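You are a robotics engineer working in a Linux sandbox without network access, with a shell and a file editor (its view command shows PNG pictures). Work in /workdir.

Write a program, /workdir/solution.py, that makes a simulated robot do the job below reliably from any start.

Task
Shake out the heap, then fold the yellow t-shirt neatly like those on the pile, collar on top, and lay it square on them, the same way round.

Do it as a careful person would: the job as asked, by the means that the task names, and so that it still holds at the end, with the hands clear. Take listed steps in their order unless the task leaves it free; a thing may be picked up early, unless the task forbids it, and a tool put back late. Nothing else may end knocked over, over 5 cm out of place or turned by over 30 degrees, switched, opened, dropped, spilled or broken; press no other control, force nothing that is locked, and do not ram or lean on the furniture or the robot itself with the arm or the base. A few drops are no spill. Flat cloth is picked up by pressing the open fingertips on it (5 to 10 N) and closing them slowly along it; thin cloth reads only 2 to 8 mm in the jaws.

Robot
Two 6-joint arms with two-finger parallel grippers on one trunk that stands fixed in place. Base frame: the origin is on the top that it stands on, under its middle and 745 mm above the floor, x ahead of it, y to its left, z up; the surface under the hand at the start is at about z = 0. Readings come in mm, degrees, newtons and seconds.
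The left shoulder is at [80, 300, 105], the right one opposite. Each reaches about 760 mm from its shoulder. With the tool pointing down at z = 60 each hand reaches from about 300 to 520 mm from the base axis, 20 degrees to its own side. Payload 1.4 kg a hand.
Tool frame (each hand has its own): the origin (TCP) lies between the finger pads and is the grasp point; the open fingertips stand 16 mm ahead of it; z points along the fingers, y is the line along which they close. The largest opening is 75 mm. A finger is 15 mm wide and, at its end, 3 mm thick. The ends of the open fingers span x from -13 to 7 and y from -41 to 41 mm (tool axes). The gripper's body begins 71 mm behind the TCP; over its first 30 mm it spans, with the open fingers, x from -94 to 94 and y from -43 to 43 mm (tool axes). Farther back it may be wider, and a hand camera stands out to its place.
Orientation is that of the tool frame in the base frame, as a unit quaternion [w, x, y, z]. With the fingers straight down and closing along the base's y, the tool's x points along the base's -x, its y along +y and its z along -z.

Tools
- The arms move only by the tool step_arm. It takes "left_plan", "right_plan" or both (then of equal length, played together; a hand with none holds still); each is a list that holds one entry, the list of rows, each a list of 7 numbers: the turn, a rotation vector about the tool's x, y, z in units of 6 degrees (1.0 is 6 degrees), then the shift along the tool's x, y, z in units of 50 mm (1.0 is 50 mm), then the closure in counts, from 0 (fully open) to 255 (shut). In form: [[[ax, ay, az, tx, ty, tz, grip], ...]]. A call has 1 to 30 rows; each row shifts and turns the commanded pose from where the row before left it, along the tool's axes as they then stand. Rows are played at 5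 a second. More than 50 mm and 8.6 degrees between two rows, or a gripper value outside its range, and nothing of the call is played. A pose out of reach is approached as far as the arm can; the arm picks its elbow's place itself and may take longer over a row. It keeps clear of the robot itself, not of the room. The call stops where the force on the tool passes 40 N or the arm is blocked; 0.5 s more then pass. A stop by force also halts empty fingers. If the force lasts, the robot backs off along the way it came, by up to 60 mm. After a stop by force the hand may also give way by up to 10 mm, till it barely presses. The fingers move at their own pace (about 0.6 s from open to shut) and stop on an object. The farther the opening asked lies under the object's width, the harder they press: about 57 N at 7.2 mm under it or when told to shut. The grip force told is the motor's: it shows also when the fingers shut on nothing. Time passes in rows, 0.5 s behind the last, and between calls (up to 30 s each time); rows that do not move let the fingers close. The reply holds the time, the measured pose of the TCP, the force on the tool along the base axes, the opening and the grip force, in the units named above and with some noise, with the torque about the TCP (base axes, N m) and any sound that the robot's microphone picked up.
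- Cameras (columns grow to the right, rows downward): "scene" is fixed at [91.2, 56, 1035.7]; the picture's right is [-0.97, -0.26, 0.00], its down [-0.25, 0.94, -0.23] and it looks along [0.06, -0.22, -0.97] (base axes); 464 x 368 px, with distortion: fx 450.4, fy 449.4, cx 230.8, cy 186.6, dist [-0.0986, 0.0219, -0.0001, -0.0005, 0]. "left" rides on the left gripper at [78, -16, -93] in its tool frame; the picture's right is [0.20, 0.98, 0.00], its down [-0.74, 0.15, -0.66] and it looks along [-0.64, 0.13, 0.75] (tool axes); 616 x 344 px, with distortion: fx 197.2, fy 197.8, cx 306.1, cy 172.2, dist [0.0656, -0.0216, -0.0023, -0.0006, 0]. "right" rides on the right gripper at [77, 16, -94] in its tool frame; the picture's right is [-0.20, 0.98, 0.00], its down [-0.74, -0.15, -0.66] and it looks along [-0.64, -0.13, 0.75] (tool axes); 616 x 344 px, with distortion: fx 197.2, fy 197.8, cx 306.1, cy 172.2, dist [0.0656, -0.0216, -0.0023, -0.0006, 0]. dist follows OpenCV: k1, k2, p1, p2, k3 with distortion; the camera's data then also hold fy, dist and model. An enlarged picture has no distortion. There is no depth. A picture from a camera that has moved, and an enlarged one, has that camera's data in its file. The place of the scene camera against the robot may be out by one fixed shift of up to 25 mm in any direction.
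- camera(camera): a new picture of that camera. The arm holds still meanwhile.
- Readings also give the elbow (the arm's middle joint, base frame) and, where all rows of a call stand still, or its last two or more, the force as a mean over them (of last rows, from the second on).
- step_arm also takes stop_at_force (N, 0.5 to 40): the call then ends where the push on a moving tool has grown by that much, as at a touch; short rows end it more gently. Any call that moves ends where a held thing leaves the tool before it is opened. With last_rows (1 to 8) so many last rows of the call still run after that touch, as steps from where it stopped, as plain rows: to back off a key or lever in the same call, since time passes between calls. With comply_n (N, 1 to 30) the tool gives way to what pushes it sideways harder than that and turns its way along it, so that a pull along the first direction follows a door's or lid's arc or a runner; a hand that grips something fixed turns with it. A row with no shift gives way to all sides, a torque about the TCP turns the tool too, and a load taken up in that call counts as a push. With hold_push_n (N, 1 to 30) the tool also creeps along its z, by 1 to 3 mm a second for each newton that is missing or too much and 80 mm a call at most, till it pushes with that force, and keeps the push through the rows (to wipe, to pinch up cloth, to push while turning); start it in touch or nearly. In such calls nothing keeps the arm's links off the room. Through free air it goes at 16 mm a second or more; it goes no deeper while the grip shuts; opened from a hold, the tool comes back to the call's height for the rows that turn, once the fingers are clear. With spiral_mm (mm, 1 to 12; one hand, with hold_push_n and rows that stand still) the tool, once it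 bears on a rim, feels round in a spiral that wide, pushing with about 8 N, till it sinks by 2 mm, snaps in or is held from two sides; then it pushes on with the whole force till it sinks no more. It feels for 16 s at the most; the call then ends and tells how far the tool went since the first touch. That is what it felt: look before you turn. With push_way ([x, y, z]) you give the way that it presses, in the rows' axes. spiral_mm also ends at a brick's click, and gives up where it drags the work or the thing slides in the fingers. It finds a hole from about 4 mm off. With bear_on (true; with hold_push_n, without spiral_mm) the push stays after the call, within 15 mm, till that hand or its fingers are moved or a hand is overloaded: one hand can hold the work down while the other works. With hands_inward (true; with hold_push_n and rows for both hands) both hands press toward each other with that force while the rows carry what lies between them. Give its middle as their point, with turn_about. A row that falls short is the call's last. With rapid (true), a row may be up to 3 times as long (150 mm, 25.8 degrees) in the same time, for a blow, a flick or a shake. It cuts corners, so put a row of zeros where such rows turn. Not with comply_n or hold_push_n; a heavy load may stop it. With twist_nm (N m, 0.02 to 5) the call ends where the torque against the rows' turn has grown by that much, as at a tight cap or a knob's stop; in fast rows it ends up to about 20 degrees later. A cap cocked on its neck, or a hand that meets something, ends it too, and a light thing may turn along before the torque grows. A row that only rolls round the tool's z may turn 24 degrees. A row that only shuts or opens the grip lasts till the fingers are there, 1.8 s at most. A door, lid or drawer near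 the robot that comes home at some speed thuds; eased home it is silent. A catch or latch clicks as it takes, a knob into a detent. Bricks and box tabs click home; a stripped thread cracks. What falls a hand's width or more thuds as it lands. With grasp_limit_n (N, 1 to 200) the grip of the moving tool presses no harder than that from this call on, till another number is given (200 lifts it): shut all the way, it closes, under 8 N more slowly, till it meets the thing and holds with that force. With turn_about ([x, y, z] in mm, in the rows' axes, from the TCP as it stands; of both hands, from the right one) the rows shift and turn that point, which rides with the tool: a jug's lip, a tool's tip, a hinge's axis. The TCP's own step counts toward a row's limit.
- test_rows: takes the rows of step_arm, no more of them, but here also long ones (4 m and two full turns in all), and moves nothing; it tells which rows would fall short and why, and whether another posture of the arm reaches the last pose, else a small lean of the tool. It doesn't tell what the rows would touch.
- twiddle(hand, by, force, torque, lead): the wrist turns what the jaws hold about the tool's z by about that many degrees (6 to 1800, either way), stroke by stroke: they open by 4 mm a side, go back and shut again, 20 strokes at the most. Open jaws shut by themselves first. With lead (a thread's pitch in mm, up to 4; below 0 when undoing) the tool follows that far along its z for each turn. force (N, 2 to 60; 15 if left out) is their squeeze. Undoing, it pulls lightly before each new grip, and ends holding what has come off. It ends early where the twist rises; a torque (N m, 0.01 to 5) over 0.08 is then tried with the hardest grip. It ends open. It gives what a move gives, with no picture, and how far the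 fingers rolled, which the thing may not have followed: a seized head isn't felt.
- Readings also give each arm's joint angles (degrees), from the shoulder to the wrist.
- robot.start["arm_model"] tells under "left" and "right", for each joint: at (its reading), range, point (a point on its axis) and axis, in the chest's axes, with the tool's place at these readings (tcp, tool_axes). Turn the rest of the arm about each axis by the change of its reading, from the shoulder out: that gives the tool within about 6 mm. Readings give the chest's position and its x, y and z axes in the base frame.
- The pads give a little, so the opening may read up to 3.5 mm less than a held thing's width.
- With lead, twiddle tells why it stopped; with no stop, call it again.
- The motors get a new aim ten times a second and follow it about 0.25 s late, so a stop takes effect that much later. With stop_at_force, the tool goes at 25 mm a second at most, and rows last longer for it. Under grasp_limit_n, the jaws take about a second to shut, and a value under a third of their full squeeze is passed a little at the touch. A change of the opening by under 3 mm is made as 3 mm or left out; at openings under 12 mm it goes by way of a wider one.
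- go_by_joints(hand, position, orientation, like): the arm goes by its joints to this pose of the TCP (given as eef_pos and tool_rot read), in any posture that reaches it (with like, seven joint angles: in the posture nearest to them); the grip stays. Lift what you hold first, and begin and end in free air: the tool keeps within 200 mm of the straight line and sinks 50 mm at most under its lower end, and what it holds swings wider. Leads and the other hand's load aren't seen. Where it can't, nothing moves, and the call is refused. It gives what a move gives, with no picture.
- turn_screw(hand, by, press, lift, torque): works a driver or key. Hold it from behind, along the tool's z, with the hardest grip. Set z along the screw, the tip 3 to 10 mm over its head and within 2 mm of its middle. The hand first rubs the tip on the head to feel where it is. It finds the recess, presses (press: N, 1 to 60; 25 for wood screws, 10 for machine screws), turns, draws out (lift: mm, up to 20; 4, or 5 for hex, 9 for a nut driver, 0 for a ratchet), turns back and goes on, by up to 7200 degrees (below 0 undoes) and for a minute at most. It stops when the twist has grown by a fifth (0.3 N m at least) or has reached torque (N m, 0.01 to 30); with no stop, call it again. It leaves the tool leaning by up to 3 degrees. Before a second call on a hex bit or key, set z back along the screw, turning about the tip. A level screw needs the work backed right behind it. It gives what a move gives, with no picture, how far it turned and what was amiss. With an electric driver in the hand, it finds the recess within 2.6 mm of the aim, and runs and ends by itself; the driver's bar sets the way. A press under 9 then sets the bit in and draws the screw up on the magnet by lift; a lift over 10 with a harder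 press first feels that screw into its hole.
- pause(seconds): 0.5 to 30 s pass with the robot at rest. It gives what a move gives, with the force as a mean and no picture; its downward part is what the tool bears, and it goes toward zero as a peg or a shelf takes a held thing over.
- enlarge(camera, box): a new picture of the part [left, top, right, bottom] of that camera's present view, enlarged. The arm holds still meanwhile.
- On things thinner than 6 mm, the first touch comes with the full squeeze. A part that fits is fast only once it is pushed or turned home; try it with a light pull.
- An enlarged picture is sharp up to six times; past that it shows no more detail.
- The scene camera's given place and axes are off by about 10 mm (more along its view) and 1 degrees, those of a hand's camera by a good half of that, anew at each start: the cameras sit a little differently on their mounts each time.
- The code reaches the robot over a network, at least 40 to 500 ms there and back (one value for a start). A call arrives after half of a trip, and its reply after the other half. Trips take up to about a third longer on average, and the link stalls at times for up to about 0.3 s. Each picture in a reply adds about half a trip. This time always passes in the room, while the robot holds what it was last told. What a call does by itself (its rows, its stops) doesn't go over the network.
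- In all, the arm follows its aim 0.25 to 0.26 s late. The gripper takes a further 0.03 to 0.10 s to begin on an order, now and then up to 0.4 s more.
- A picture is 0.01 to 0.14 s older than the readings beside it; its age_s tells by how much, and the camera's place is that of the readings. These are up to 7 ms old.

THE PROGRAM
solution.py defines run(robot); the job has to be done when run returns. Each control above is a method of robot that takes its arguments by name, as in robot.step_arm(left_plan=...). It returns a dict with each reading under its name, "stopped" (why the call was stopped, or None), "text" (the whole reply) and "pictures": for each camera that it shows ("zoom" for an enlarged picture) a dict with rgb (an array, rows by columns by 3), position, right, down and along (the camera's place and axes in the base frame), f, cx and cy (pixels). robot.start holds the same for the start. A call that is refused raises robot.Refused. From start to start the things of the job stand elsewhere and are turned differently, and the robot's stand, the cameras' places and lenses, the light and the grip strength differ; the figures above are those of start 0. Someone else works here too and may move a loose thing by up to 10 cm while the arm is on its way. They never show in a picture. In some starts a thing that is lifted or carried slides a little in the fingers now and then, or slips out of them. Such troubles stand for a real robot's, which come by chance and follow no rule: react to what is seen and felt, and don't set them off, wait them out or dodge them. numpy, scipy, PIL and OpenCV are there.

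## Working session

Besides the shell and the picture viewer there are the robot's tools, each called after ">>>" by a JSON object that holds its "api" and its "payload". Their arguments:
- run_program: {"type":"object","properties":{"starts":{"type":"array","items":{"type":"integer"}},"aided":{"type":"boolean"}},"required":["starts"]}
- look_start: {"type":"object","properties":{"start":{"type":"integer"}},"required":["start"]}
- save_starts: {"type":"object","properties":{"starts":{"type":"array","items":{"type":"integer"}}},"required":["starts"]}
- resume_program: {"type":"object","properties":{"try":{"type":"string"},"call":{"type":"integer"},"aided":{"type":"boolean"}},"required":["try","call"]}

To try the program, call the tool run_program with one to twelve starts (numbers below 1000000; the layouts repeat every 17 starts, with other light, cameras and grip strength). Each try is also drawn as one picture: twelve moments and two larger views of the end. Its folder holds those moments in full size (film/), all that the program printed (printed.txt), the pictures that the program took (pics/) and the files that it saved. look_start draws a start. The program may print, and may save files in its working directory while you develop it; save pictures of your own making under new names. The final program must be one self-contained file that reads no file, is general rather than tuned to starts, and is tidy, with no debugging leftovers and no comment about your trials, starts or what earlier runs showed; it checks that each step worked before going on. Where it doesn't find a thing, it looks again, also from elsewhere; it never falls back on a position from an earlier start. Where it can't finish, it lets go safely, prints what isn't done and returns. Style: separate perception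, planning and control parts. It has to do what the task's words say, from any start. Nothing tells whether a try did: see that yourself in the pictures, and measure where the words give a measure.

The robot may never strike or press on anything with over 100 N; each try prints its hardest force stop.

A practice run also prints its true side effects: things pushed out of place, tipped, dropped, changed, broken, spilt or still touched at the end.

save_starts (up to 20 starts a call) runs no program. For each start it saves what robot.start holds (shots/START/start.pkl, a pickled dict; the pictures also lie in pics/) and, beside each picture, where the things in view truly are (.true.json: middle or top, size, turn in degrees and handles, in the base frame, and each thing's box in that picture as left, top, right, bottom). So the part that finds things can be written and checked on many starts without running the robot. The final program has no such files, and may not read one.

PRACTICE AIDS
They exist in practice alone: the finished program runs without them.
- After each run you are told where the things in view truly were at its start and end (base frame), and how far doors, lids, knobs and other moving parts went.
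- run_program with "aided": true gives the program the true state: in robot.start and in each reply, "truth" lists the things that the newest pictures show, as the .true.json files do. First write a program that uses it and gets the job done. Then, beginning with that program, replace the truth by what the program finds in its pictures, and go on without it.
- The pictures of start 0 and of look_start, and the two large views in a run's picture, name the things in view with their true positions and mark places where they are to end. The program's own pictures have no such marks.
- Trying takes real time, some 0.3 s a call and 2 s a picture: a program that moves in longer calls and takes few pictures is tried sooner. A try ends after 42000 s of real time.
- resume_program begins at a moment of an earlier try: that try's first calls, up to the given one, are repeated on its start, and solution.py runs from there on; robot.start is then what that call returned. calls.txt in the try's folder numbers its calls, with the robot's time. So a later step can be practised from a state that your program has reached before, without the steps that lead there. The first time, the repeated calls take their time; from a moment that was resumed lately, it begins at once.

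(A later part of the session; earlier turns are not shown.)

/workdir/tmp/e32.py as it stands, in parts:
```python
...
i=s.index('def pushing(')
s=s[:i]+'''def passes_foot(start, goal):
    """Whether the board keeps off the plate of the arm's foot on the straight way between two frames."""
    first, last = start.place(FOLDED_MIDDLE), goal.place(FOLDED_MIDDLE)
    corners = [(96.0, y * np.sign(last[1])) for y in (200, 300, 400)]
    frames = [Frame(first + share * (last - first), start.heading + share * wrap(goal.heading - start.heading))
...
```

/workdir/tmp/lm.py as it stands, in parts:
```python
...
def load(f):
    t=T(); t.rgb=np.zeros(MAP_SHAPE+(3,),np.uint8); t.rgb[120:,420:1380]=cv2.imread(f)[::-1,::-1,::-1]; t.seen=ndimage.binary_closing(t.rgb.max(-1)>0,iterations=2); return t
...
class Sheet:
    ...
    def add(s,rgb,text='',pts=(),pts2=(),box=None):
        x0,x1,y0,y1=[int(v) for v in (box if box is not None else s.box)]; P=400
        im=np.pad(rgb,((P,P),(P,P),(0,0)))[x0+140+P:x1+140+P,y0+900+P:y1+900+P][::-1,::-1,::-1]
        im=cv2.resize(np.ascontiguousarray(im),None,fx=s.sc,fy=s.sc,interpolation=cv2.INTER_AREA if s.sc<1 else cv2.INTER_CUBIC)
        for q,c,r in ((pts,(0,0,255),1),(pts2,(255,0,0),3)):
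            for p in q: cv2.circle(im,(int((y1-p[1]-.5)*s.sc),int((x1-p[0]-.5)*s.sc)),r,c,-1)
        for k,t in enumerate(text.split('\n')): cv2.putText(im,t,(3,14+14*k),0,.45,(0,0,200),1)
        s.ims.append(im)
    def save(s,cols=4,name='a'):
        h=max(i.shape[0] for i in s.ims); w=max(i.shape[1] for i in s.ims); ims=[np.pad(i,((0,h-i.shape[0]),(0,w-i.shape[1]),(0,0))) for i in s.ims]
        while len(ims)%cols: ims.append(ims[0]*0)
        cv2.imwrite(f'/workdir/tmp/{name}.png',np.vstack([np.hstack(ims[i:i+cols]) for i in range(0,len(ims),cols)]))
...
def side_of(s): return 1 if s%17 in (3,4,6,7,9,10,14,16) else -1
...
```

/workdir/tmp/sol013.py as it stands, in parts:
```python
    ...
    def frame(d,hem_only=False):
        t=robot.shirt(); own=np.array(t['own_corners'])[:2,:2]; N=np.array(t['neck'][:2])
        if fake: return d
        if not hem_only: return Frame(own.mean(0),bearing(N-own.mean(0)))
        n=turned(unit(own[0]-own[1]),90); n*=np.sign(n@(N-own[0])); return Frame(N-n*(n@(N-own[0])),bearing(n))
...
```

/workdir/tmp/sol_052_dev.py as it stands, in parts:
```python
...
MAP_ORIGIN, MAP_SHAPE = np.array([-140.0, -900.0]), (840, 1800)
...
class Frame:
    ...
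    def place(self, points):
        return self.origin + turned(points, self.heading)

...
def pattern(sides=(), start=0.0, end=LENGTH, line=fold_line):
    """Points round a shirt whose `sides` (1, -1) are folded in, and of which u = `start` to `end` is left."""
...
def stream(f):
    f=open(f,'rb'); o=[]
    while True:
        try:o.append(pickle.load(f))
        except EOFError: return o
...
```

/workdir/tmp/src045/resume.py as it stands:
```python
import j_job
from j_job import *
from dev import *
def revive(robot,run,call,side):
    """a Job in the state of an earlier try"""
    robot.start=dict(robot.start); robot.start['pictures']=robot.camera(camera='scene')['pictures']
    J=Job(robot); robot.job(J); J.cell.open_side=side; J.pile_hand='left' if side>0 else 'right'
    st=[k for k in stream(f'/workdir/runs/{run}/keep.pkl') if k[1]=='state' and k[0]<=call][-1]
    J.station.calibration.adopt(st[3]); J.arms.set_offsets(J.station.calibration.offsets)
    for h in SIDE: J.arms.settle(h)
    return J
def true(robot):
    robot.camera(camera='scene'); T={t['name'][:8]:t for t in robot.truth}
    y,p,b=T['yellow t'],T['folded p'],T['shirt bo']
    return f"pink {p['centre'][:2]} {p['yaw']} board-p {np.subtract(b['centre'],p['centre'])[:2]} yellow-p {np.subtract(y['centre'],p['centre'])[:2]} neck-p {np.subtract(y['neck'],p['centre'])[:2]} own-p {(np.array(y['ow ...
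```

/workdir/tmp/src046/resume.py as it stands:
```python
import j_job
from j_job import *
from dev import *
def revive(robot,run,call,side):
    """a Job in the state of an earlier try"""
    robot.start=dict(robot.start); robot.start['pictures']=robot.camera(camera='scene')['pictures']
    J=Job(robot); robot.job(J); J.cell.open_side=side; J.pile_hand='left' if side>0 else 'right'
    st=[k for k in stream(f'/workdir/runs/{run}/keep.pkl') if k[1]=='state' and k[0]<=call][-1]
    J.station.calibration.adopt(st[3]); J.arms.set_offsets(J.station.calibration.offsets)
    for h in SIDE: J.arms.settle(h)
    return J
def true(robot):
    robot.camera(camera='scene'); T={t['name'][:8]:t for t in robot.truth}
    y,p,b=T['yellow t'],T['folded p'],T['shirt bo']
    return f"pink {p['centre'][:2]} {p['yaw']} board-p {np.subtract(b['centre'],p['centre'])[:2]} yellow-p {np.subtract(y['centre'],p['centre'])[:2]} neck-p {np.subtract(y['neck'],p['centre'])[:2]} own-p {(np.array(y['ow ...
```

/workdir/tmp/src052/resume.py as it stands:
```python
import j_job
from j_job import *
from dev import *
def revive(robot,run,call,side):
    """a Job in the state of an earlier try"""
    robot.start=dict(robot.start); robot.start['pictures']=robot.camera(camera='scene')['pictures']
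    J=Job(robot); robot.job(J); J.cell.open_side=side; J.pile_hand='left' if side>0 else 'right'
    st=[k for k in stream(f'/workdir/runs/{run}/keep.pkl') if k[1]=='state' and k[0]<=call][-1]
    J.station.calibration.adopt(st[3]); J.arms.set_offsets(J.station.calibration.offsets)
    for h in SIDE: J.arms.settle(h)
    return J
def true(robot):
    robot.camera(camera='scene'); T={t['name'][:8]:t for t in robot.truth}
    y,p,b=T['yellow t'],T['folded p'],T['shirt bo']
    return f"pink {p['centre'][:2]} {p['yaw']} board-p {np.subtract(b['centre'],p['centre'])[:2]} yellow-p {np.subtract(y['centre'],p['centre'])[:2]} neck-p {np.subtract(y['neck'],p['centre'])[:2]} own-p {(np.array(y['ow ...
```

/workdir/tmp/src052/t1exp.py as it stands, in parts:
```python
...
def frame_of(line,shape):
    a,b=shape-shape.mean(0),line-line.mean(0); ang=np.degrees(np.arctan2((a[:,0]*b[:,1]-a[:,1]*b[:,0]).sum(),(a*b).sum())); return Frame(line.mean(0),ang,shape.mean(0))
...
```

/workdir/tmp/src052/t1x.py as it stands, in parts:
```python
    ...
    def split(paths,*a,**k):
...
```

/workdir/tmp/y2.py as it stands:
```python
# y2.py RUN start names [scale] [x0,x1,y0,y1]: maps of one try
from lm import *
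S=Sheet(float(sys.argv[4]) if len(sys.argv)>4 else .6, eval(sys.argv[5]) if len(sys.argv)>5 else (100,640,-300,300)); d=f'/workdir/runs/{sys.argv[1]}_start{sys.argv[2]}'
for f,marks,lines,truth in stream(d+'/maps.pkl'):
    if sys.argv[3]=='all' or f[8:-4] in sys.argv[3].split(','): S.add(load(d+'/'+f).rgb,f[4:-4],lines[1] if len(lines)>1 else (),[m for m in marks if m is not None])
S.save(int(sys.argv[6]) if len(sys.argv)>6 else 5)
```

View /workdir/tmp/a.png

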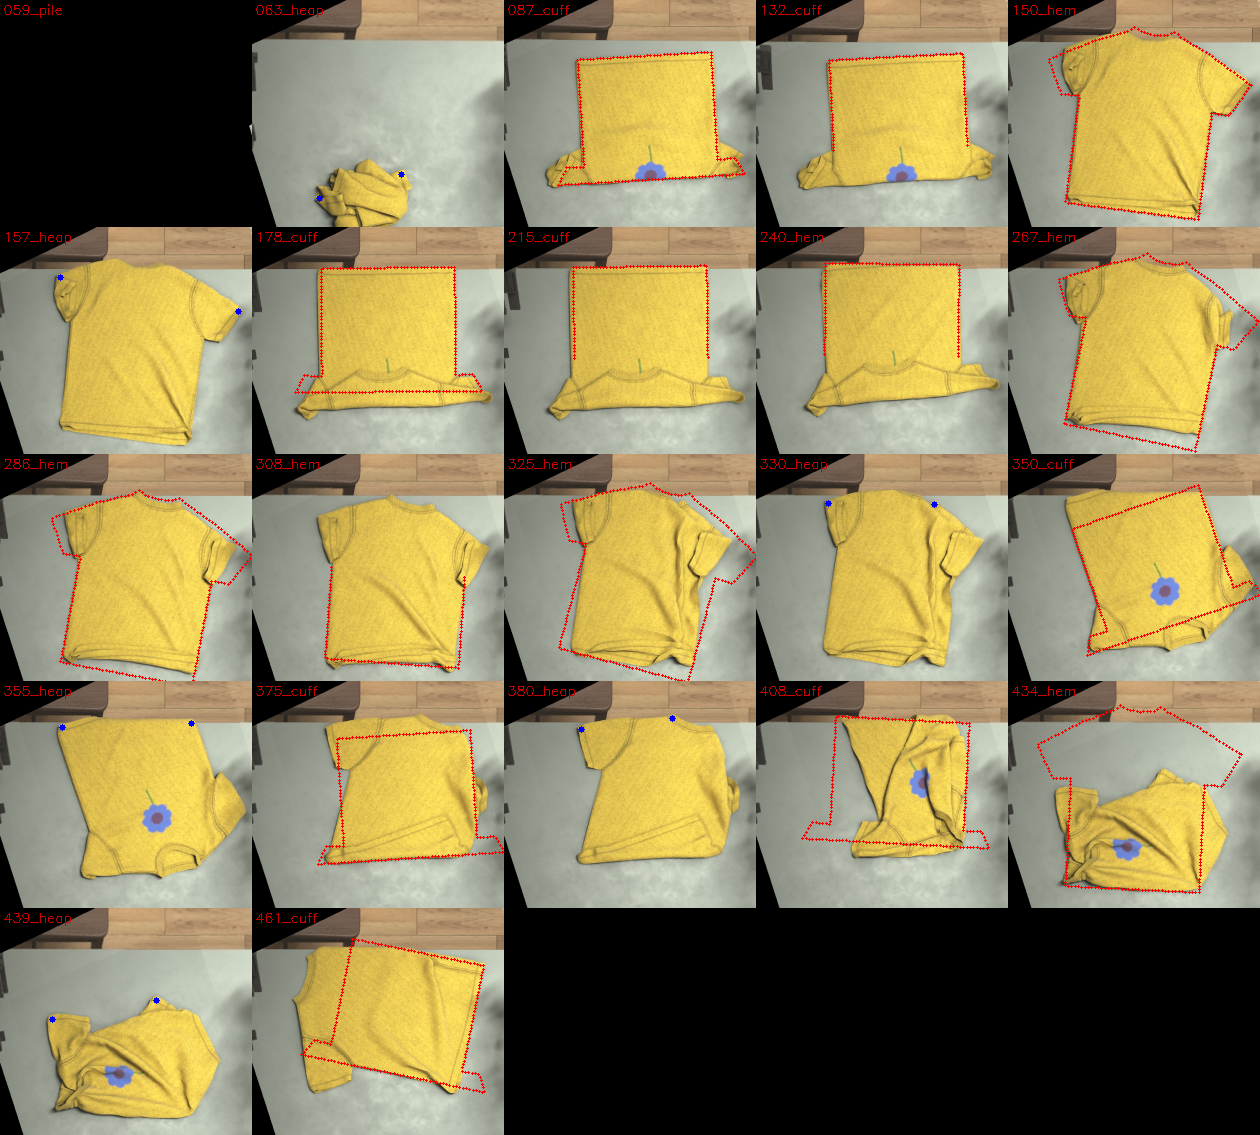

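```bash
cd /workdir/tmp; cat lm.py | head -60; cat > b3.py <<'EOF'
# b3.py RUNS : crease measure of hem lays
from lm import *
from t1exp import frame_of
def crease(rgb,frame):
    points = frame.place(np.stack(np.meshgrid(range(10, 200), range(-145, 146)), -1)) - MAP_ORIGIN
    shade = np.log(ndimage.map_coordinates(rgb[..., 1], np.moveaxis(points, -1, 0), float, order=1) + 1)
    return (cv2.GaussianBlur(shade, (0, 0), 2.0) - cv2.GaussianBlur(shade, (0, 0), 8.0))[10:-10, 35:-10].std()
R=[]
for run in sys.argv[1].split(','):
  for d in sorted(glob.glob(f'/workdir/runs/{run}_start*')):
    s=int(d.split('start')[-1])
    if side_of(s)>0: continue
    for f,_,lines,truth in [m for m in stream(d+'/maps.pkl') if m[0][8:-4]=='hem' and len(m[2][1])==len(pattern())][:1]:
        F=frame_of(lines[1],pattern()); rgb=load(d+'/'+f).rgb; R.append((crease(rgb,F),run,s,rgb))
R.sort(key=lambda r:-r[0]); print([(round(r[0],3),r[1],r[2]) for r in R])
S=Sheet(.62,(100,600,-280,280))
for c,run,s,rgb in R[:10]: S.add(rgb,f'{run} {s} {c:.3f}')
S.save(5)
EOF
python b3.py 040,042,044,045,046,052; grep -h "located cuff" ../runs/046_start24[67]/log.txt; for r in 044 045 046 052; do for d in ../runs/${r}_start*; do grep -m1 "located cuff" $d/log.txt | awk '{printf "%s ", $4}'; done; echo; done
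```

```text
import sys,glob,time; sys.path.insert(0,'/workdir/src')
from g_shirt import *
from dev import stream
class T(TableMap):
    z=4.0
    def __init__(s): pass
def load(f):
    t=T(); t.rgb=np.zeros(MAP_SHAPE+(3,),np.uint8); t.rgb[120:,420:1380]=cv2.imread(f)[::-1,::-1,::-1]; t.seen=ndimage.binary_closing(t.rgb.max(-1)>0,iterations=2); return t
def each(pat,names=None):
    for d in sorted(glob.glob('/workdir/runs/'+pat),key=lambda r:(r.split('_')[0],int(r.split('start')[-1].split('_')[0]))):
        try: M=stream(d+'/maps.pkl')
        except FileNotFoundError: continue
        for f,marks,lines,truth in M:
            if names and f[8:-4] not in names: continue
            y=[t for t in truth or [] if 'yellow' in t['name']]
            yield d.split('/')[-1]+' '+f[4:-4],load(d+'/'+f),y[0] if y else None
class Sheet:
    def __init__(s,sc=.5,box=(60,640,-380,380)): s.ims=[]; s.sc=sc; s.box=box
    def add(s,rgb,text='',pts=(),pts2=(),box=None):
        x0,x1,y0,y1=[int(v) for v in (box if box is not None else s.box)]; P=400
        im=np.pad(rgb,((P,P),(P,P),(0,0)))[x0+140+P:x1+140+P,y0+900+P:y1+900+P][::-1,::-1,::-1]
        im=cv2.resize(np.ascontiguousarray(im),None,fx=s.sc,fy=s.sc,interpolation=cv2.INTER_AREA if s.sc<1 else cv2.INTER_CUBIC)
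        for q,c,r in ((pts,(0,0,255),1),(pts2,(255,0,0),3)):
            for p in q: cv2.circle(im,(int((y1-p[1]-.5)*s.sc),int((x1-p[0]-.5)*s.sc)),r,c,-1)
        for k,t in enumerate(text.split('\n')): cv2.putText(im,t,(3,14+14*k),0,.45,(0,0,200),1)
        s.ims.append(im)
    def save(s,cols=4,name='a'):
        h=max(i.shape[0] for i in s.ims); w=max(i.shape[1] for i in s.ims); ims=[np.pad(i,((0,h-i.shape[0]),(0,w-i.shape[1]),(0,0))) for i in s.ims]
        while len(ims)%cols: ims.append(ims[0]*0)
        cv2.imwrite(f'/workdir/tmp/{name}.png',np.vstack([np.hstack(ims[i:i+cols]) for i in range(0,len(ims),cols)]))
import json,pickle
def picture(f):
    p={k:(np.array(v) if isinstance(v,list) else v) for k,v in json.load(open(f[:-4]+'.json')).items()}; p['rgb']=cv2.imread(f)[...,::-1]; return p
def side_of(s): return 1 if s%17 in (3,4,6,7,9,10,14,16) else -1
def synth(points,F,flower=False):
    t=T(); t.rgb=np.full(MAP_SHAPE+(3,),150,np.uint8); t.seen=np.ones(MAP_SHAPE,bool)
    cv2.fillPoly(t.rgb,[(F.place(points)-MAP_ORIGIN)[:,::-1].round().astype(np.int32)],(240,200,50))
    if flower: cv2.circle(t.rgb,tuple(int(v) for v in (F.place(FLOWER)-MAP_ORIGIN)[::-1]),35,(90,110,230),-1)
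    return Cloth([t])
np.set_printoptions(precision=1,suppress=True,linewidth=200)
def explain(C,now,paths,every=2):
    from c_reach import joint_angles,tool_axes,linkage,BALL_RADII,JOINT_LIMITS
    n=len(next(iter(paths.values())))
    for k in range(0,n,every):
        o=''; B={}; bad=False
        for h in SIDE:
            p=paths[h][k] if h in paths else now[h]; a,room=joint_angles(h,p[:3],tool_axes(p)); B[h]=linkage(h,a)[2]; d=np.degrees(a); m=np.minimum(d-JOINT_LIMITS[0],JOINT_LIMITS[1]-d)
            cl=C.clearance(h,B[h]); bad|=min(m.min(),room,cl)<0
            o+=f" {p.round().astype(int).tolist()} j{m.argmin()+1}:{m.min():.0f} rm{room:.0f} cl{cl:.0f} |"
        G=np.linalg.norm(B['left'][:,None]-B['right'],axis=-1)-BALL_RADII[:,None]-BALL_RADII
        if bad or G.min()<23 or k==0 or k>=n-every: print(k,o,round(G.min()),[int(v) for v in np.unravel_index(G.argmin(),G.shape)])
[(np.float64(0.04), '052', 267), (np.float64(0.037), '046', 253), (np.float64(0.036), '046', 251), (np.float64(0.036), '052', 266), (np.float64(0.035), '042', 212), (np.float64(0.029), '045', 239), (np.float64(0.028), '044', 222), (np.float64(0.028), '052', 256), (np.float64(0.026), '040', 187), (np.float64(0.026), '045', 236), (np.float64(0.025), '042', 204), (np.float64(0.024), '042', 216), (np.float64(0.024), '045', 240), (np.float64(0.023), '044', 229), (np.float64(0.023), '044', 221), (np.float64(0.022), '052', 257), (np.float64(0.021), '042', 205), (np.float64(0.02), '044', 226), (np.float64(0.02), '046', 246), (np.float64(0.019), '040', 199), (np.float64(0.017), '044', 232), (np.float64(0.016), '046', 249), (np.float64(0.016), '046', 243), (np.float64(0.016), '046', 255), (np.float64(0.016), '040', 189), (np.float64(0.016), '044', 223), (np.float64(0.015), '045', 233), (np.float64(0.014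), '042', 209), (np.float64(0.014), '045', 234), (np.float64(0.014), '052', 260), (np.float64(0.013), '040', 192), (np.float64(0.013), '045', 238), (np.float64(0.012), '052', 263), (np.float64(0.01), '046', 250)]
# located cuff [511.5 -27.8] -176.3 0.81 102032.0
# located cuff [508.2 -35.4] -178.2 0.97 102959.0
# located cuff [501.9  41.4] -171.5 0.86 103068.0
# located cuff [499.9  45.3] -169.7 0.95 102862.0
# located cuff [506.8  68.3] -176.2 0.75 103018.0
# located cuff [498.2  61.6] -178.1 0.93 103417.0
# located cuff [493.7  34.6] 179.5 0.66 114899.0
# located cuff [528.1  26.8] 175.7 1.0 115154.0
[521.1 [507.3 [518.9 [500.2 [498.1 [529. [501.5 [507.5 [514.4 [501.8 [514.2 [533.5 
[509. [521.8 [517. [510.4 [505.9 [519.3 [498.5 [501.6 [515. [507.5 [497. [508.5 
[498. [511.5 [506.8 [512.8 [518.3 [525.8 [527. [525.5 [510.9 [501.7 [514.9 [501. 
[491.8 [510.5 [512.8 [503.3 [496.7 [512.2 [504.7 [518.8 [507.8 [510. [506.1 [491.3 
```

View /workdir/tmp/a.png

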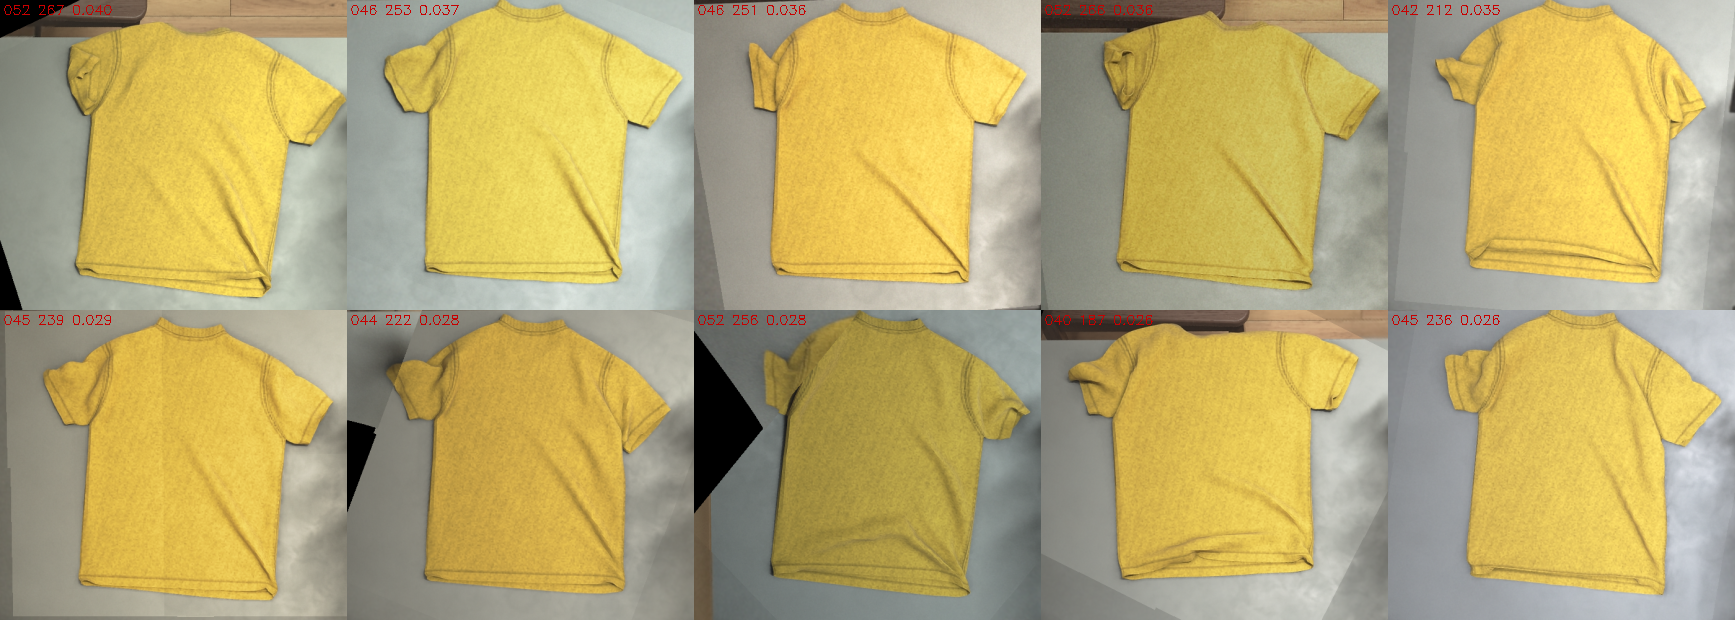

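```bash
cd /workdir/tmp; sed 's/side_of(s)>0/side_of(s)<0/; s/print(\[(round(r\[0\],3)/print([(round(float(r[0]),3)/' b3.py > b3l.py; python b3l.py 040,042,044,045,046,052; cp a.png a1.png; python y2.py 052 261 hem,sidehang,rehang,side,tuck .6; cp a.png a2.png; python y2.py 052 262 hem,sidehang,rehang,side,tuck .6 '(100,640,-300,300)' 7; cp a.png b.png; python y2.py 052 265 hem,sidehang,rehang,side,tuck .6 '(100,640,-300,300)' 7; python - <<'EOF'
import cv2,numpy as np
ims=[cv2.imread(f) for f in ('a2.png','b.png','a.png')]; w=max(i.shape[1] for i in ims)
o=np.vstack([np.pad(i,((0,0),(0,w-i.shape[1]),(0,0))) for i in ims]); cv2.imwrite('a.png',cv2.resize(o,None,fx=.8,fy=.8,interpolation=cv2.INTER_AREA))
EOF
for s in 261 262 265; do echo == $s; grep -E "^# (located|pinched|opened|span)" ../runs/052_start$s/log.txt | cut -c3-100 | sed -n '11,45p'; done
```

```text
[(0.053, '045', 242), (0.042, '040', 203), (0.029, '044', 227), (0.027, '042', 211), (0.026, '052', 264), (0.026, '040', 190), (0.026, '052', 262), (0.023, '044', 231), (0.022, '052', 265), (0.021, '040', 194), (0.02, '040', 191), (0.02, '042', 207), (0.019, '046', 247), (0.019, '052', 269), (0.018, '044', 228), (0.018, '040', 193), (0.017, '044', 224), (0.017, '045', 241), (0.016, '044', 225), (0.016, '045', 235), (0.016, '042', 208), (0.015, '046', 254), (0.015, '040', 197), (0.015, '052', 261), (0.015, '044', 230), (0.015, '052', 259), (0.014, '042', 213), (0.014, '046', 258), (0.014, '045', 245), (0.014, '046', 252), (0.014, '042', 210), (0.014, '045', 244), (0.013, '045', 237), (0.012, '042', 218), (0.012, '040', 196), (0.012, '046', 248)]
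== 261
located hem [165.5   1.5] 4.5 0.89 145312.0
located hem [164.2  -0. ] 5.0 0.91 144186.0
pinched left Scoop 32 lag 0.4 gap 3.8 [-0.3 -0.5  1.1]
pinched right Grip 42 lag -0.3 gap 3.0 [ 9.1  7.9 -1. ]
span 382.3929720288815
opened [48, 48] [2.2, 2.4]
located sidehang [309.1 185.9] -93.1 0.84 99032.0
pinched left Scoop 41 lag 0.1 gap 7.0 [ 0.1  4.2 -1.1]
pinched right Scoop 41 lag -4.0 gap 3.7 [4.3 5.  1.8]
span 377.14710948065493
opened [48, 48] [3.8, 3.2]
located rehang [307.9 186. ] -89.8 0.9 101069.0
pinched left Scoop 41 lag -2.1 gap 4.2 [ 2.1  2.8 -0.4]
pinched right Scoop 41 lag -2.9 gap 7.0 [3.6 4.4 1.3]
span 377.1165516562826
opened [48, 48] [3.8, 3.0]
located rehang [303.7 192.3] -87.0 0.84 107711.0
pinched left Scoop 41 lag -1.7 gap 4.0 [ 1.5  3.7 -1.6]
pinched right Scoop 41 lag -2.2 gap 3.4 [2.6 3.8 1.7]
span 379.2926887984651
opened [48, 48] [3.4, 3.0]
located rehang [293.8 193.6] -81.8 0.67 111573.0
pinched left Scoop 38 lag 3.6 gap 2.6 [14.2 -9.5 -0.2]
opened [38] [2.4]
pinched left Scoop 38 lag 26.6 gap 0.0 [26.6  2.2 -6.8]
pinched left Scoop 38 lag 17.3 gap 0.0 [12.4  0.5 -6.6]
opened [38] [0.0]
located side [320.8 199.6] -90.3 0.52 72060.0
pinched right Scoop 33 lag 2.4 gap 2.9 [0.  7.7 0.2]
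pinched left Scoop 33 lag 4.8 gap 2.2 [ 4.8  2.4 -3.4]
opened [38, 38] [2.6, 2.2]
located side [315.1 183.9] -90.3 0.74 65558.0
pinched right Scoop 33 lag -3.4 gap 3.0 [4.4 5.8 2.8]
opened [38] [2.9]
located tuck [307.5 181.4] -87.1 0.78 65616.0
== 262
located hem [170.8   0.6] 6.1 0.87 144880.0
located hem [167.4   0.5] 6.2 0.89 145486.0
pinched left Scoop 32 lag 2.7 gap 1.8 [-2.5 -1.   0.9]
pinched right Grip 42 lag 2.0 gap 2.4 [10.9  9.9  2.6]
span 382.6356354036317
opened [48, 48] [1.8, 2.0]
located sidehang [312.4 187.3] -91.6 0.89 98800.0
pinched left Scoop 41 lag -1.9 gap 2.4 [ 1.9  0.3 -0.4]
pinched right Scoop 41 lag -1.3 gap 3.7 [2.4 5.7 2.4]
pinched left Scoop 41 lag -3.1 gap 2.9 [ 7.7 -5.1  1.3]
span 385.77068618379656
opened [48, 48] [2.4, 3.3]
located rehang [309.7 178.6] -90.8 0.88 102479.0
pinched left Scoop 41 lag -1.0 gap 3.3 [1.  1.8 0.4]
pinched right Scoop 41 lag -0.7 gap 3.3 [1.6 5.5 2.4]
span 383.7794269351913
opened [48, 48] [3.1, 3.1]
located rehang [311.2 178.4] -88.6 0.83 104997.0
pinched left Scoop 41 lag -1.9 gap 4.0 [1.8 2.7 0.4]
pinched right Scoop 41 lag 0.3 gap 4.6 [1.3 5.4 2.1]
span 389.03654819473627
opened [48, 20] [3.7, 4.2]
located rehang [299.8 174.6] -88.3 0.76 107712.0
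pinched right Scoop 38 lag 5.7 gap 2.6 [ 9.6  7.1 -0.6]
pinched left Scoop 38 lag 4.9 gap 2.2 [ 4.8  1.7 -2. ]
opened [38, 38] [2.6, 2.2]
located side [283.7 184.4] -85.7 0.9 63194.0
pinched left SlantScoop 47 lag -0.4 gap 4.0 [-2.3  3.1  0.2]
pinched right SlantScoop 53 lag 4.1 gap 3.5 [-3.9  1.8  7.1]
opened [48, 48] [4.0, 3.3]
located half [280.2 184. ] -86.3 0.84 31091.0
pinched left Scoop 48 lag -6.5 gap 6.6 [ 8.3 -4.8  8.5]
pinched right Scoop 48 lag -4.3 gap 6.6 [-9.4 -3.4  1.9]
opened [48, 48] [6.2, 6.2]
== 265
located hem [158.9  -0.6] 5.0 0.91 144873.0
located hem [156.8  -0.2] 5.2 0.91 145248.0
pinched left Scoop 32 lag 3.1 gap 1.7 [-2.7 -2.2  3. ]
pinched right Grip 42 lag 2.0 gap 2.4 [10.7 12.5  0. ]
span 389.0915921184483
opened [48, 48] [1.7, 2.0]
located sidehang [318.3 191.4] -92.7 0.95 101383.0
pinched left Scoop 41 lag -2.7 gap 2.7 [ 2.6 -1.5 -0.5]
pinched right Scoop 41 lag -2.9 gap 3.7 [4.3 6.3 2.2]
pinched left Scoop 41 lag -3.4 gap 3.4 [ 7.9 -5.9 -0.5]
span 382.5834671587026
opened [48, 48] [3.1, 3.7]
located rehang [306.9 180.2] -90.4 0.94 104717.0
pinched right Scoop 38 lag 6.1 gap 3.1 [ 9.2  4.5 -1.5]
pinched left Scoop 38 lag 3.8 gap 2.7 [ 3.8  1.4 -4.1]
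opened [38, 38] [3.1, 2.4]
located side [293.4 182.6] -88.4 0.97 67313.0
pinched left SlantScoop 47 lag 1.0 gap 3.4 [ 0.9  0.4 -0.9]
pinched right SlantScoop 53 lag 1.1 gap 5.8 [0.8 3.  4.2]
opened [48, 48] [3.4, 5.4]
located half [297.8 181.1] -90.2 0.89 35662.0
pinched left Scoop 48 lag -7.9 gap 6.5 [ 9.  -6.6 10.5]
pinched right Scoop 48 lag -2.7 gap 6.8 [-6.6 -1.7  1.1]
opened [48, 48] [6.1, 6.1]
```

View /workdir/tmp/a1.png

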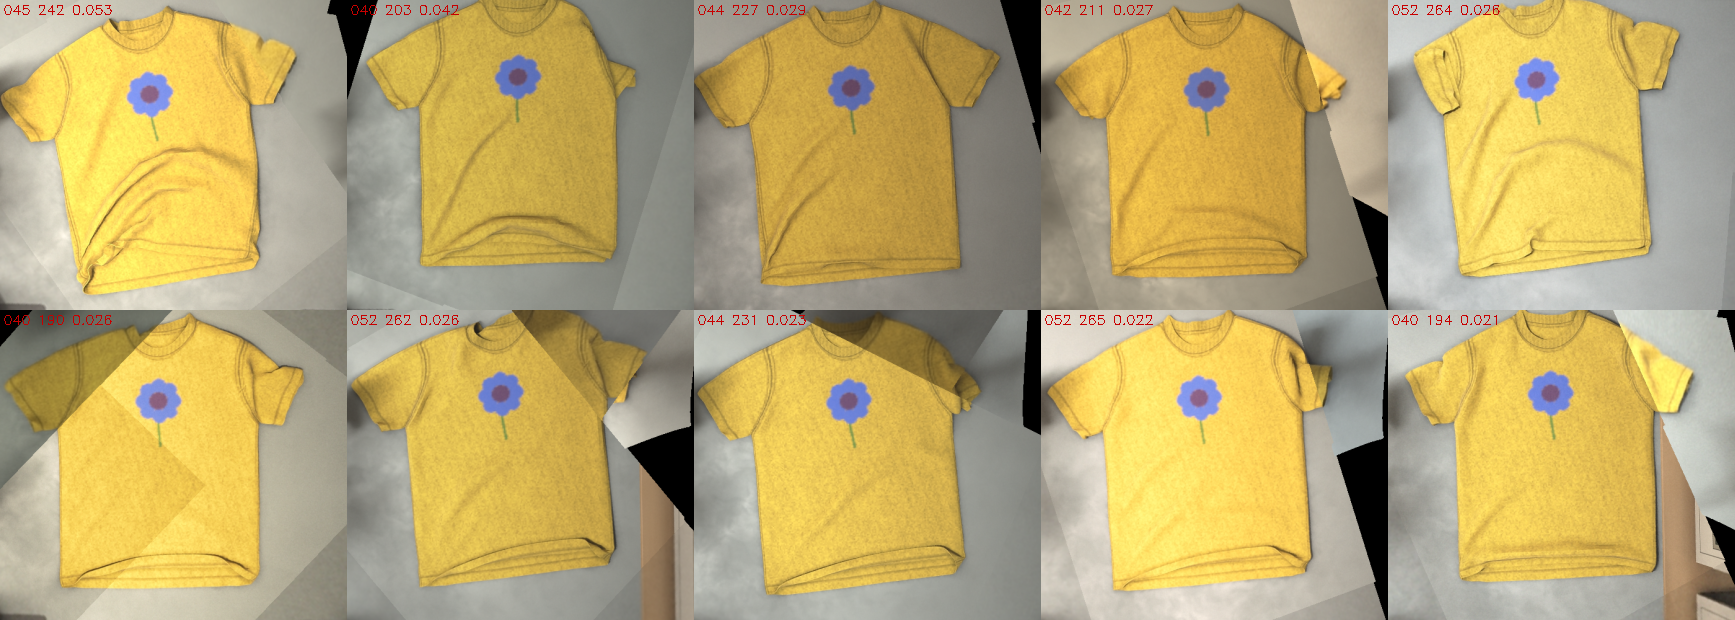

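View /workdir/tmp/a.png

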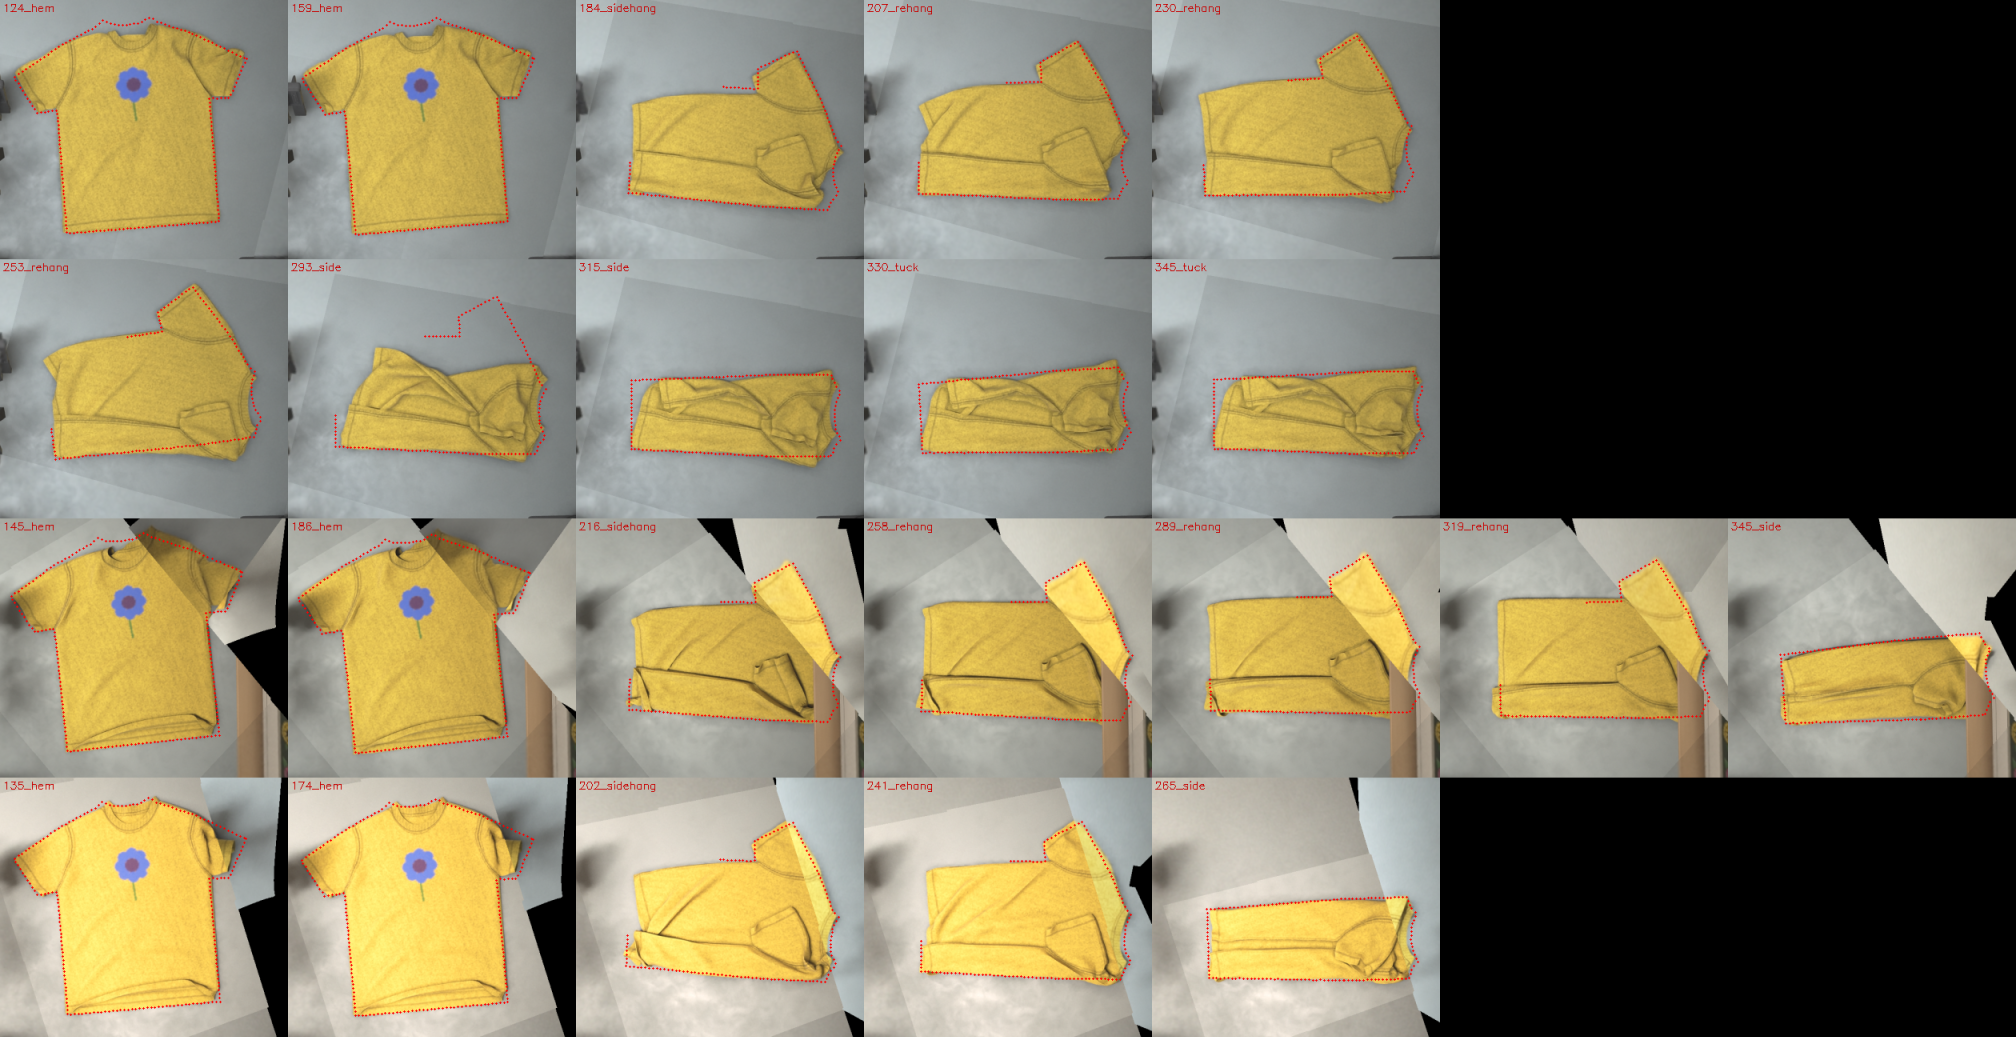

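```bash
cd /workdir/tmp; cat z1.py; for s in 256 257 260 263 266 259 262 264 265 269; do echo == $s; awk '/^# located half/{f=1} f' ../runs/052_start$s/log.txt | grep -E "^# (located|packet|pinched|opened|take|corrected|goal|pile )" | sed 's/array//g; s/np.float64//g' | cut -c3-260 | tr -s ' '; done
```

```text
# z1.py RUNS: headings of packet, pile, hands and result
from lm import *
import re
def frame_of(line,shape):
    a,b=shape-shape.mean(0),line-line.mean(0); ang=np.degrees(np.arctan2((a[:,0]*b[:,1]-a[:,1]*b[:,0]).sum(),(a*b).sum())); return Frame(line.mean(0),ang,shape.mean(0))
def arrs(l): return {h:np.array(a.replace(',',' ').split(),float) for h,a in re.findall(r"'(left|right)': array\(\[([^\]]*)\]",l)}
for g in (-1,1):
 for run in sys.argv[1].split(','):
  for d in sorted(glob.glob(f'/workdir/runs/{run}_start*')):
    s=int(d.split('start')[-1])
    if side_of(s)!=g: continue
    try: M=stream(d+'/maps.pkl')
    except FileNotFoundError: continue
    Tp=[m for m in M if m[0][8:-4]=='top']
    if not Tp: continue
    f,_,lines,truth=Tp[0]; F=frame_of(lines[1],PILED)
    L=open(d+'/log.txt').read(); L=L[:L.index('# margins')]
    pk=[l for l in L.split('\n') if l.startswith('# located half')][-1]; hd=float(pk.split(']')[1].split()[0])
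    tk=L[L.rindex('# take'):]; tk=tk[:tk.index('# mid')].replace('\n',' '); a,b=tk.split('} {')[:2]; A,B=arrs(a),arrs(b)
    h0=bearing(tips_of(A['left'])[:2]-tips_of(A['right'])[:2])-90 if False else 0
    from c_reach import tips_of
    va,vb=(tips_of(X['left'])-tips_of(X['right']) for X in (A,B))
    y=[t for t in truth if 'yellow' in t['name']][0]; N=F.local(np.array(y['neck'][:2]))
    t=load(d+'/'+f); c=Cloth([t]); fr,fit=match(c,PILED,F,30,20); o=F.local(c.outline)
    # fold edge slope
    e=np.array([F.local(c.edge(F.place([209,v]),F.way([-1,0]),4.0,40.)) for v in range(-55,56,10)]); sl=-np.degrees(np.arctan(np.polyfit(e[:,1],e[:,0],1)[0]))
    fl=F.local(c.flower) if c.flower is not None else [0,0]
    gaps=re.findall(r'# pinched (\w+) \w+ \d+ lag \S+ gap (\S+)',L[L.rindex('# take'):])
    print(run,s,'LR'[g<0],'packet %6.1f pile %6.1f handsturn %6.1f span %.0f>%.0f | aim-pile %5.1f | fit-pile %5.1f edge %5.1f neck v %4.0f flower v %4.0f mid v %4.0f u %4.0f'%(hd,F.heading%360 if g<0 else F.heading,wrap(bearing(vb[:2])-bearing(va[:2])),np.linalg.norm(va),np.linalg.norm(vb),wrap(hd+180+bearing(vb[:2])-bearing(va[:2])-F.heading),wrap(fr.heading-F.heading),sl,N[1],fl[1],F.local(c.centre)[1],F.local(c.centre)[0]),'cants',[(h[0],A[h][3:].round().astype(int).tolist(),B[h][3:].round().astype(int).tolist()) for h in ('left','right')] if len(sys.argv)>2 else '',[(h[0],x) for h,x in gaps])
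== 256
located half [143.3 -12.4] -2.3 0.92 33740.0
packet [222.1 169.5]
pile [ 385. -597.5] -161.0 0.97 36199.0 [290. 0.3] []
goal [ 385.1 -247.3] -184.97392090726188
pile [ 404.9 -256.4] -176.2 0.97 37363.0 [289.7 -0.2] []
take {'left': ([ 396. , 45.5, 15.7, -101.3, 7.2, -38.1]), 'right': ([389.3, -92. , 16.3, 96.7, 13. , 13.6])} {'right': ([ 486.4, -325.8, 84. , 85.8, 18.8, 10.6]), 'left': ([ 472.3, -166.1, 82. , -76.2, 28.9, -42.3])}
pinched right Scoop 48 lag -2.6 gap 6.7 [ 2.4 2.2 -0.5]
pinched left Scoop 48 lag -7.9 gap 6.4 [ 6.8 -5.9 3.5]
corrected 1.0 {'right': ([-2.5, 2.1]), 'left': ([-6.6, -6.2])}
opened [48, 48] [6.4, 5.1]
== 257
located half [136.9 -1.7] -2.6 0.94 35099.0
packet [228.5 177.4]
pile [ 318. -538.6] 156.8 0.95 35579.0 [288.8 0.2] []
goal [ 385.1 -244.8] 174.345051135164
pile [ 375.8 -249.8] 171.0 0.94 34573.0 [289.5 2.5] []
take {'left': ([ 388.9, 55.3, 15.7, -101.6, 7. , -38.2]), 'right': ([381.4, -82.1, 16.3, 96.4, 13.1, 13.5])} {'right': ([ 442.1, -342.4, 84.2, 64. , 15.8, 32.4]), 'left': ([ 464.1, -174.8, 79.8, -116. , 11.3, -58.9])}
pinched right Scoop 48 lag -6.8 gap 7.6 [6.6 2.5 0.5]
pinched left Scoop 48 lag -8.6 gap 6.9 [ 7. -9.1 4.6]
corrected 1.0 {'right': ([-6. , 3.6]), 'left': ([-8.5, -7.6])}
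opened [48, 48] [7.1, 6.4]
== 260
located half [141. -3.3] -2.3 0.85 33036.0
packet [214.4 167.3]
pile [ 304. -489.] 178.8 0.97 35929.0 [288.7 -0.1] []
goal [ 385.1 -237.6] 174.4146008092639
pile [ 376.3 -229.4] 175.8 0.96 36064.0 [288.4 1.5] []
take {'left': ([ 391.5, 54.4, 15.7, -101.3, 7.1, -38.1]), 'right': ([384.7, -83.1, 16.3, 96.7, 13. , 13.6])} {'right': ([ 451. , -315.3, 84.5, 68.8, 11.6, 29.8]), 'left': ([ 458.7, -148.7, 82. , -93.2, 15.3, -48.9])}
pinched right Scoop 48 lag -5.8 gap 7.3 [5.6 2.5 1.6]
pinched left Scoop 48 lag -7.3 gap 6.9 [ 5.2 -11.3 5.2]
corrected 1.0 {'right': ([-5.3, 3. ]), 'left': ([ -6.3, -10.4])}
opened [48, 48] [6.6, 6.6]
== 263
located half [154.2 -24. ] 2.2 0.73 31493.0
packet [206.9 167.6]
pile [ 382.9 -579.4] -154.8 0.94 35603.0 [290.3 -0.4] []
goal [ 385. -223.8] -178.81084625209556
pile [ 404.2 -226.1] -170.0 0.98 36442.0 [287.5 1.6] []
take {'left': ([399.3, 50.5, 15.7, -96.8, 10.1, -37.5]), 'right': ([403.3, -87.1, 16.3, 101.2, 11.9, 14.6])} {'right': ([ 493.9, -285. , 83.8, 92. , 17.7, 8.6]), 'left': ([ 470.8, -123.8, 78.1, -43. , -0.5, -65.1])}
pinched right Scoop 48 lag -9.8 gap 6.9 [9.4 3.2 0.4]
pinched left Scoop 48 lag -6.3 gap 4.3 [ 6.1 -1.8 -0.2]
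pinched left Scoop 48 lag -4.0 gap 5.7 [ 8.7 -7. 2.5]
corrected 1.0 {'right': ([-9.9, 1. ]), 'left': ([-6.9, -8.8])}
opened [48, 48] [6.6, 4.7]
== 266
located half [135.5 -27.2] -0.2 0.85 34470.0
packet [215.7 180.1]
pile [ 337.1 -556.8] 179.0 0.91 34638.0 [289.2 0.2] []
goal [ 385.1 -258.5] 174.94433379079234
pile [ 374.8 -254.6] 177.1 0.97 35767.0 [287.4 1.6] []
take {'left': ([387.1, 41.8, 15.7, -99.2, 8.5, -37.9]), 'right': ([385.4, -95.9, 16.3, 98.8, 12.5, 14.1])} {'right': ([ 449.5, -336.4, 84.9, 61.1, 11.6, 21. ]), 'left': ([ 451.7, -172.7, 82. , -82.9, 23.8, -45.4])}
pinched right Scoop 48 lag -6.0 gap 7.2 [5.6 3. 0.5]
pinched left Scoop 48 lag -6.3 gap 5.3 [ 4.8 -9.6 3.7]
corrected 1.0 {'right': ([-5.5, 3.2]), 'left': ([-5.2, -9.4])}
opened [48, 48] [6.8, 4.6]
== 259
located half [273.9 184.3] -86.8 0.96 34699.0
packet [219.7 171.6]
pile [ 94.5 577.5] -4.3 0.94 35233.0 [293.1 -0. ] []
goal [414.5 130.8] 14.79807329529649
pile [417.6 141.9] 15.1 0.97 35933.0 [291.8 0.9] []
take {'left': ([216.7, -68.5, 14.8, 12.2, 46.1, -4.9]), 'right': ([353.5, -58.9, 15.8, -5.8, -5.4, -14. ])} {'left': ([303.3, 191. , 79.1, -79.4, 53.1, -22.6]), 'right': ([360.3, 33.4, 78.1, -61.4, 21.1, 61.6])}
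pinched left Scoop 48 lag -4.8 gap 7.0 [ 8.6 -3. 9.7]
pinched right Scoop 48 lag -4.7 gap 7.0 [-9.3 -3.8 1.6]
corrected 1.0 {'left': ([ 6.1, -6.8]), 'right': ([-0.1, 10. ])}
opened [48, 48] [6.5, 6.5]
== 262
located half [280.2 184. ] -86.3 0.84 31091.0
packet [222.2 174.6]
pile [151.2 676.8] 22.1 0.98 37083.0 [289.2 0.5] []
goal [414.5 131. ] 14.917473411859817
pile [407.4 123.4] 16.3 0.99 36577.0 [289.1 1.4] []
take {'left': ([225.4, -67.9, 14.8, 12.7, 46.1, -4.5]), 'right': ([362.2, -57.2, 15.8, -5.3, -5.3, -14.1])} {'left': ([291.5, 170.7, 78.9, -78.2, 54.3, -25.5]), 'right': ([351.7, 13.5, 78.1, -60.2, 19.8, 62. ])}
pinched left Scoop 48 lag -6.5 gap 6.6 [ 8.3 -4.8 8.5]
pinched right Scoop 48 lag -4.3 gap 6.6 [-9.4 -3.4 1.9]
corrected 1.0 {'left': ([ 7.8, -5.6]), 'right': ([-0.8, 10. ])}
opened [48, 48] [6.2, 6.2]
== 264
located half [314.1 186.5] -93.2 0.89 34994.0
packet [216.1 179.2]
pile [ 56.2 589. ] -15.6 0.97 36256.0 [293.2 0.8] []
goal [414.8 114.6] 8.425785700359597
pile [416.2 117.6] 7.7 0.99 36517.0 [292.6 1. ] []
take {'left': ([227.5, -62.8, 15.3, 5.8, 41.3, -10.4]), 'right': ([364.8, -69. , 16.1, -12.2, -10.9, -12.5])} {'left': ([311.5, 181.2, 79.1, -86.8, 49.7, -29.3]), 'right': ([344.7, 22.8, 79.5, -68.8, 39. , 32.3])}
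pinched left Scoop 48 lag -6.6 gap 6.9 [ 7.8 -5.9 7.2]
pinched right Scoop 48 lag -2.5 gap 6.9 [-9.6 -0.5 0.3]
corrected 1.0 {'left': ([ 7. , -6.8]), 'right': ([-1. , 9.6])}
opened [48, 48] [6.3, 6.6]
== 265
located half [297.8 181.1] -90.2 0.89 35662.0
packet [214.4 184.1]
pile [ 69.4 607.4] -0.0 1.0 38071.0 [288. 1.4] []
goal [414.6 123.3] 13.939740722191289
pile [400.9 130.5] 13.3 0.98 36738.0 [290.4 1.9] []
take {'left': ([226. , -68.6, 14.8, 8.8, 45.7, -7.6]), 'right': ([363.2, -67.2, 15.8, -9.2, -6.3, -13.7])} {'left': ([288.6, 183.1, 79.1, -81.2, 52.3, -24.2]), 'right': ([337.2, 28.7, 79.5, -63.2, 35.6, 35.9])}
pinched left Scoop 48 lag -7.9 gap 6.5 [ 9. -6.6 10.5]
pinched right Scoop 48 lag -2.7 gap 6.8 [-6.6 -1.7 1.1]
corrected 1.0 {'left': ([ 9.1, -6.6]), 'right': ([-0.4, 6.8])}
opened [48, 48] [6.1, 6.1]
== 269
located half [298.4 185.2] -90.9 0.95 33811.0
packet [219.7 166.7]
pile [ 72. 580.2] 0.8 0.96 35456.0 [288.5 1.9] []
goal [414.6 127. ] 13.781618831748233
pile [403.6 132.8] 14.0 0.97 35650.0 [290.6 1.9] []
take {'left': ([224.9, -62.9, 15.3, 8.1, 41.6, -8.7]), 'right': ([360.7, -63.2, 15.5, -18.9, -4.7, -13.7])} {'left': ([290.4, 184.1, 79.1, -80.5, 52.6, -23.7]), 'right': ([342.2, 29. , 79.5, -53.5, 29.1, 41.4])}
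pinched left Scoop 48 lag -5.0 gap 7.0 [ 7.1 -4. 6.7]
pinched right Scoop 48 lag -2.0 gap 5.9 [-6.9 0.2 0.9]
corrected 1.0 {'left': ([ 6. , -5.6]), 'right': ([-2.3, 6.5])}
opened [48, 48] [6.4, 5.1]
```

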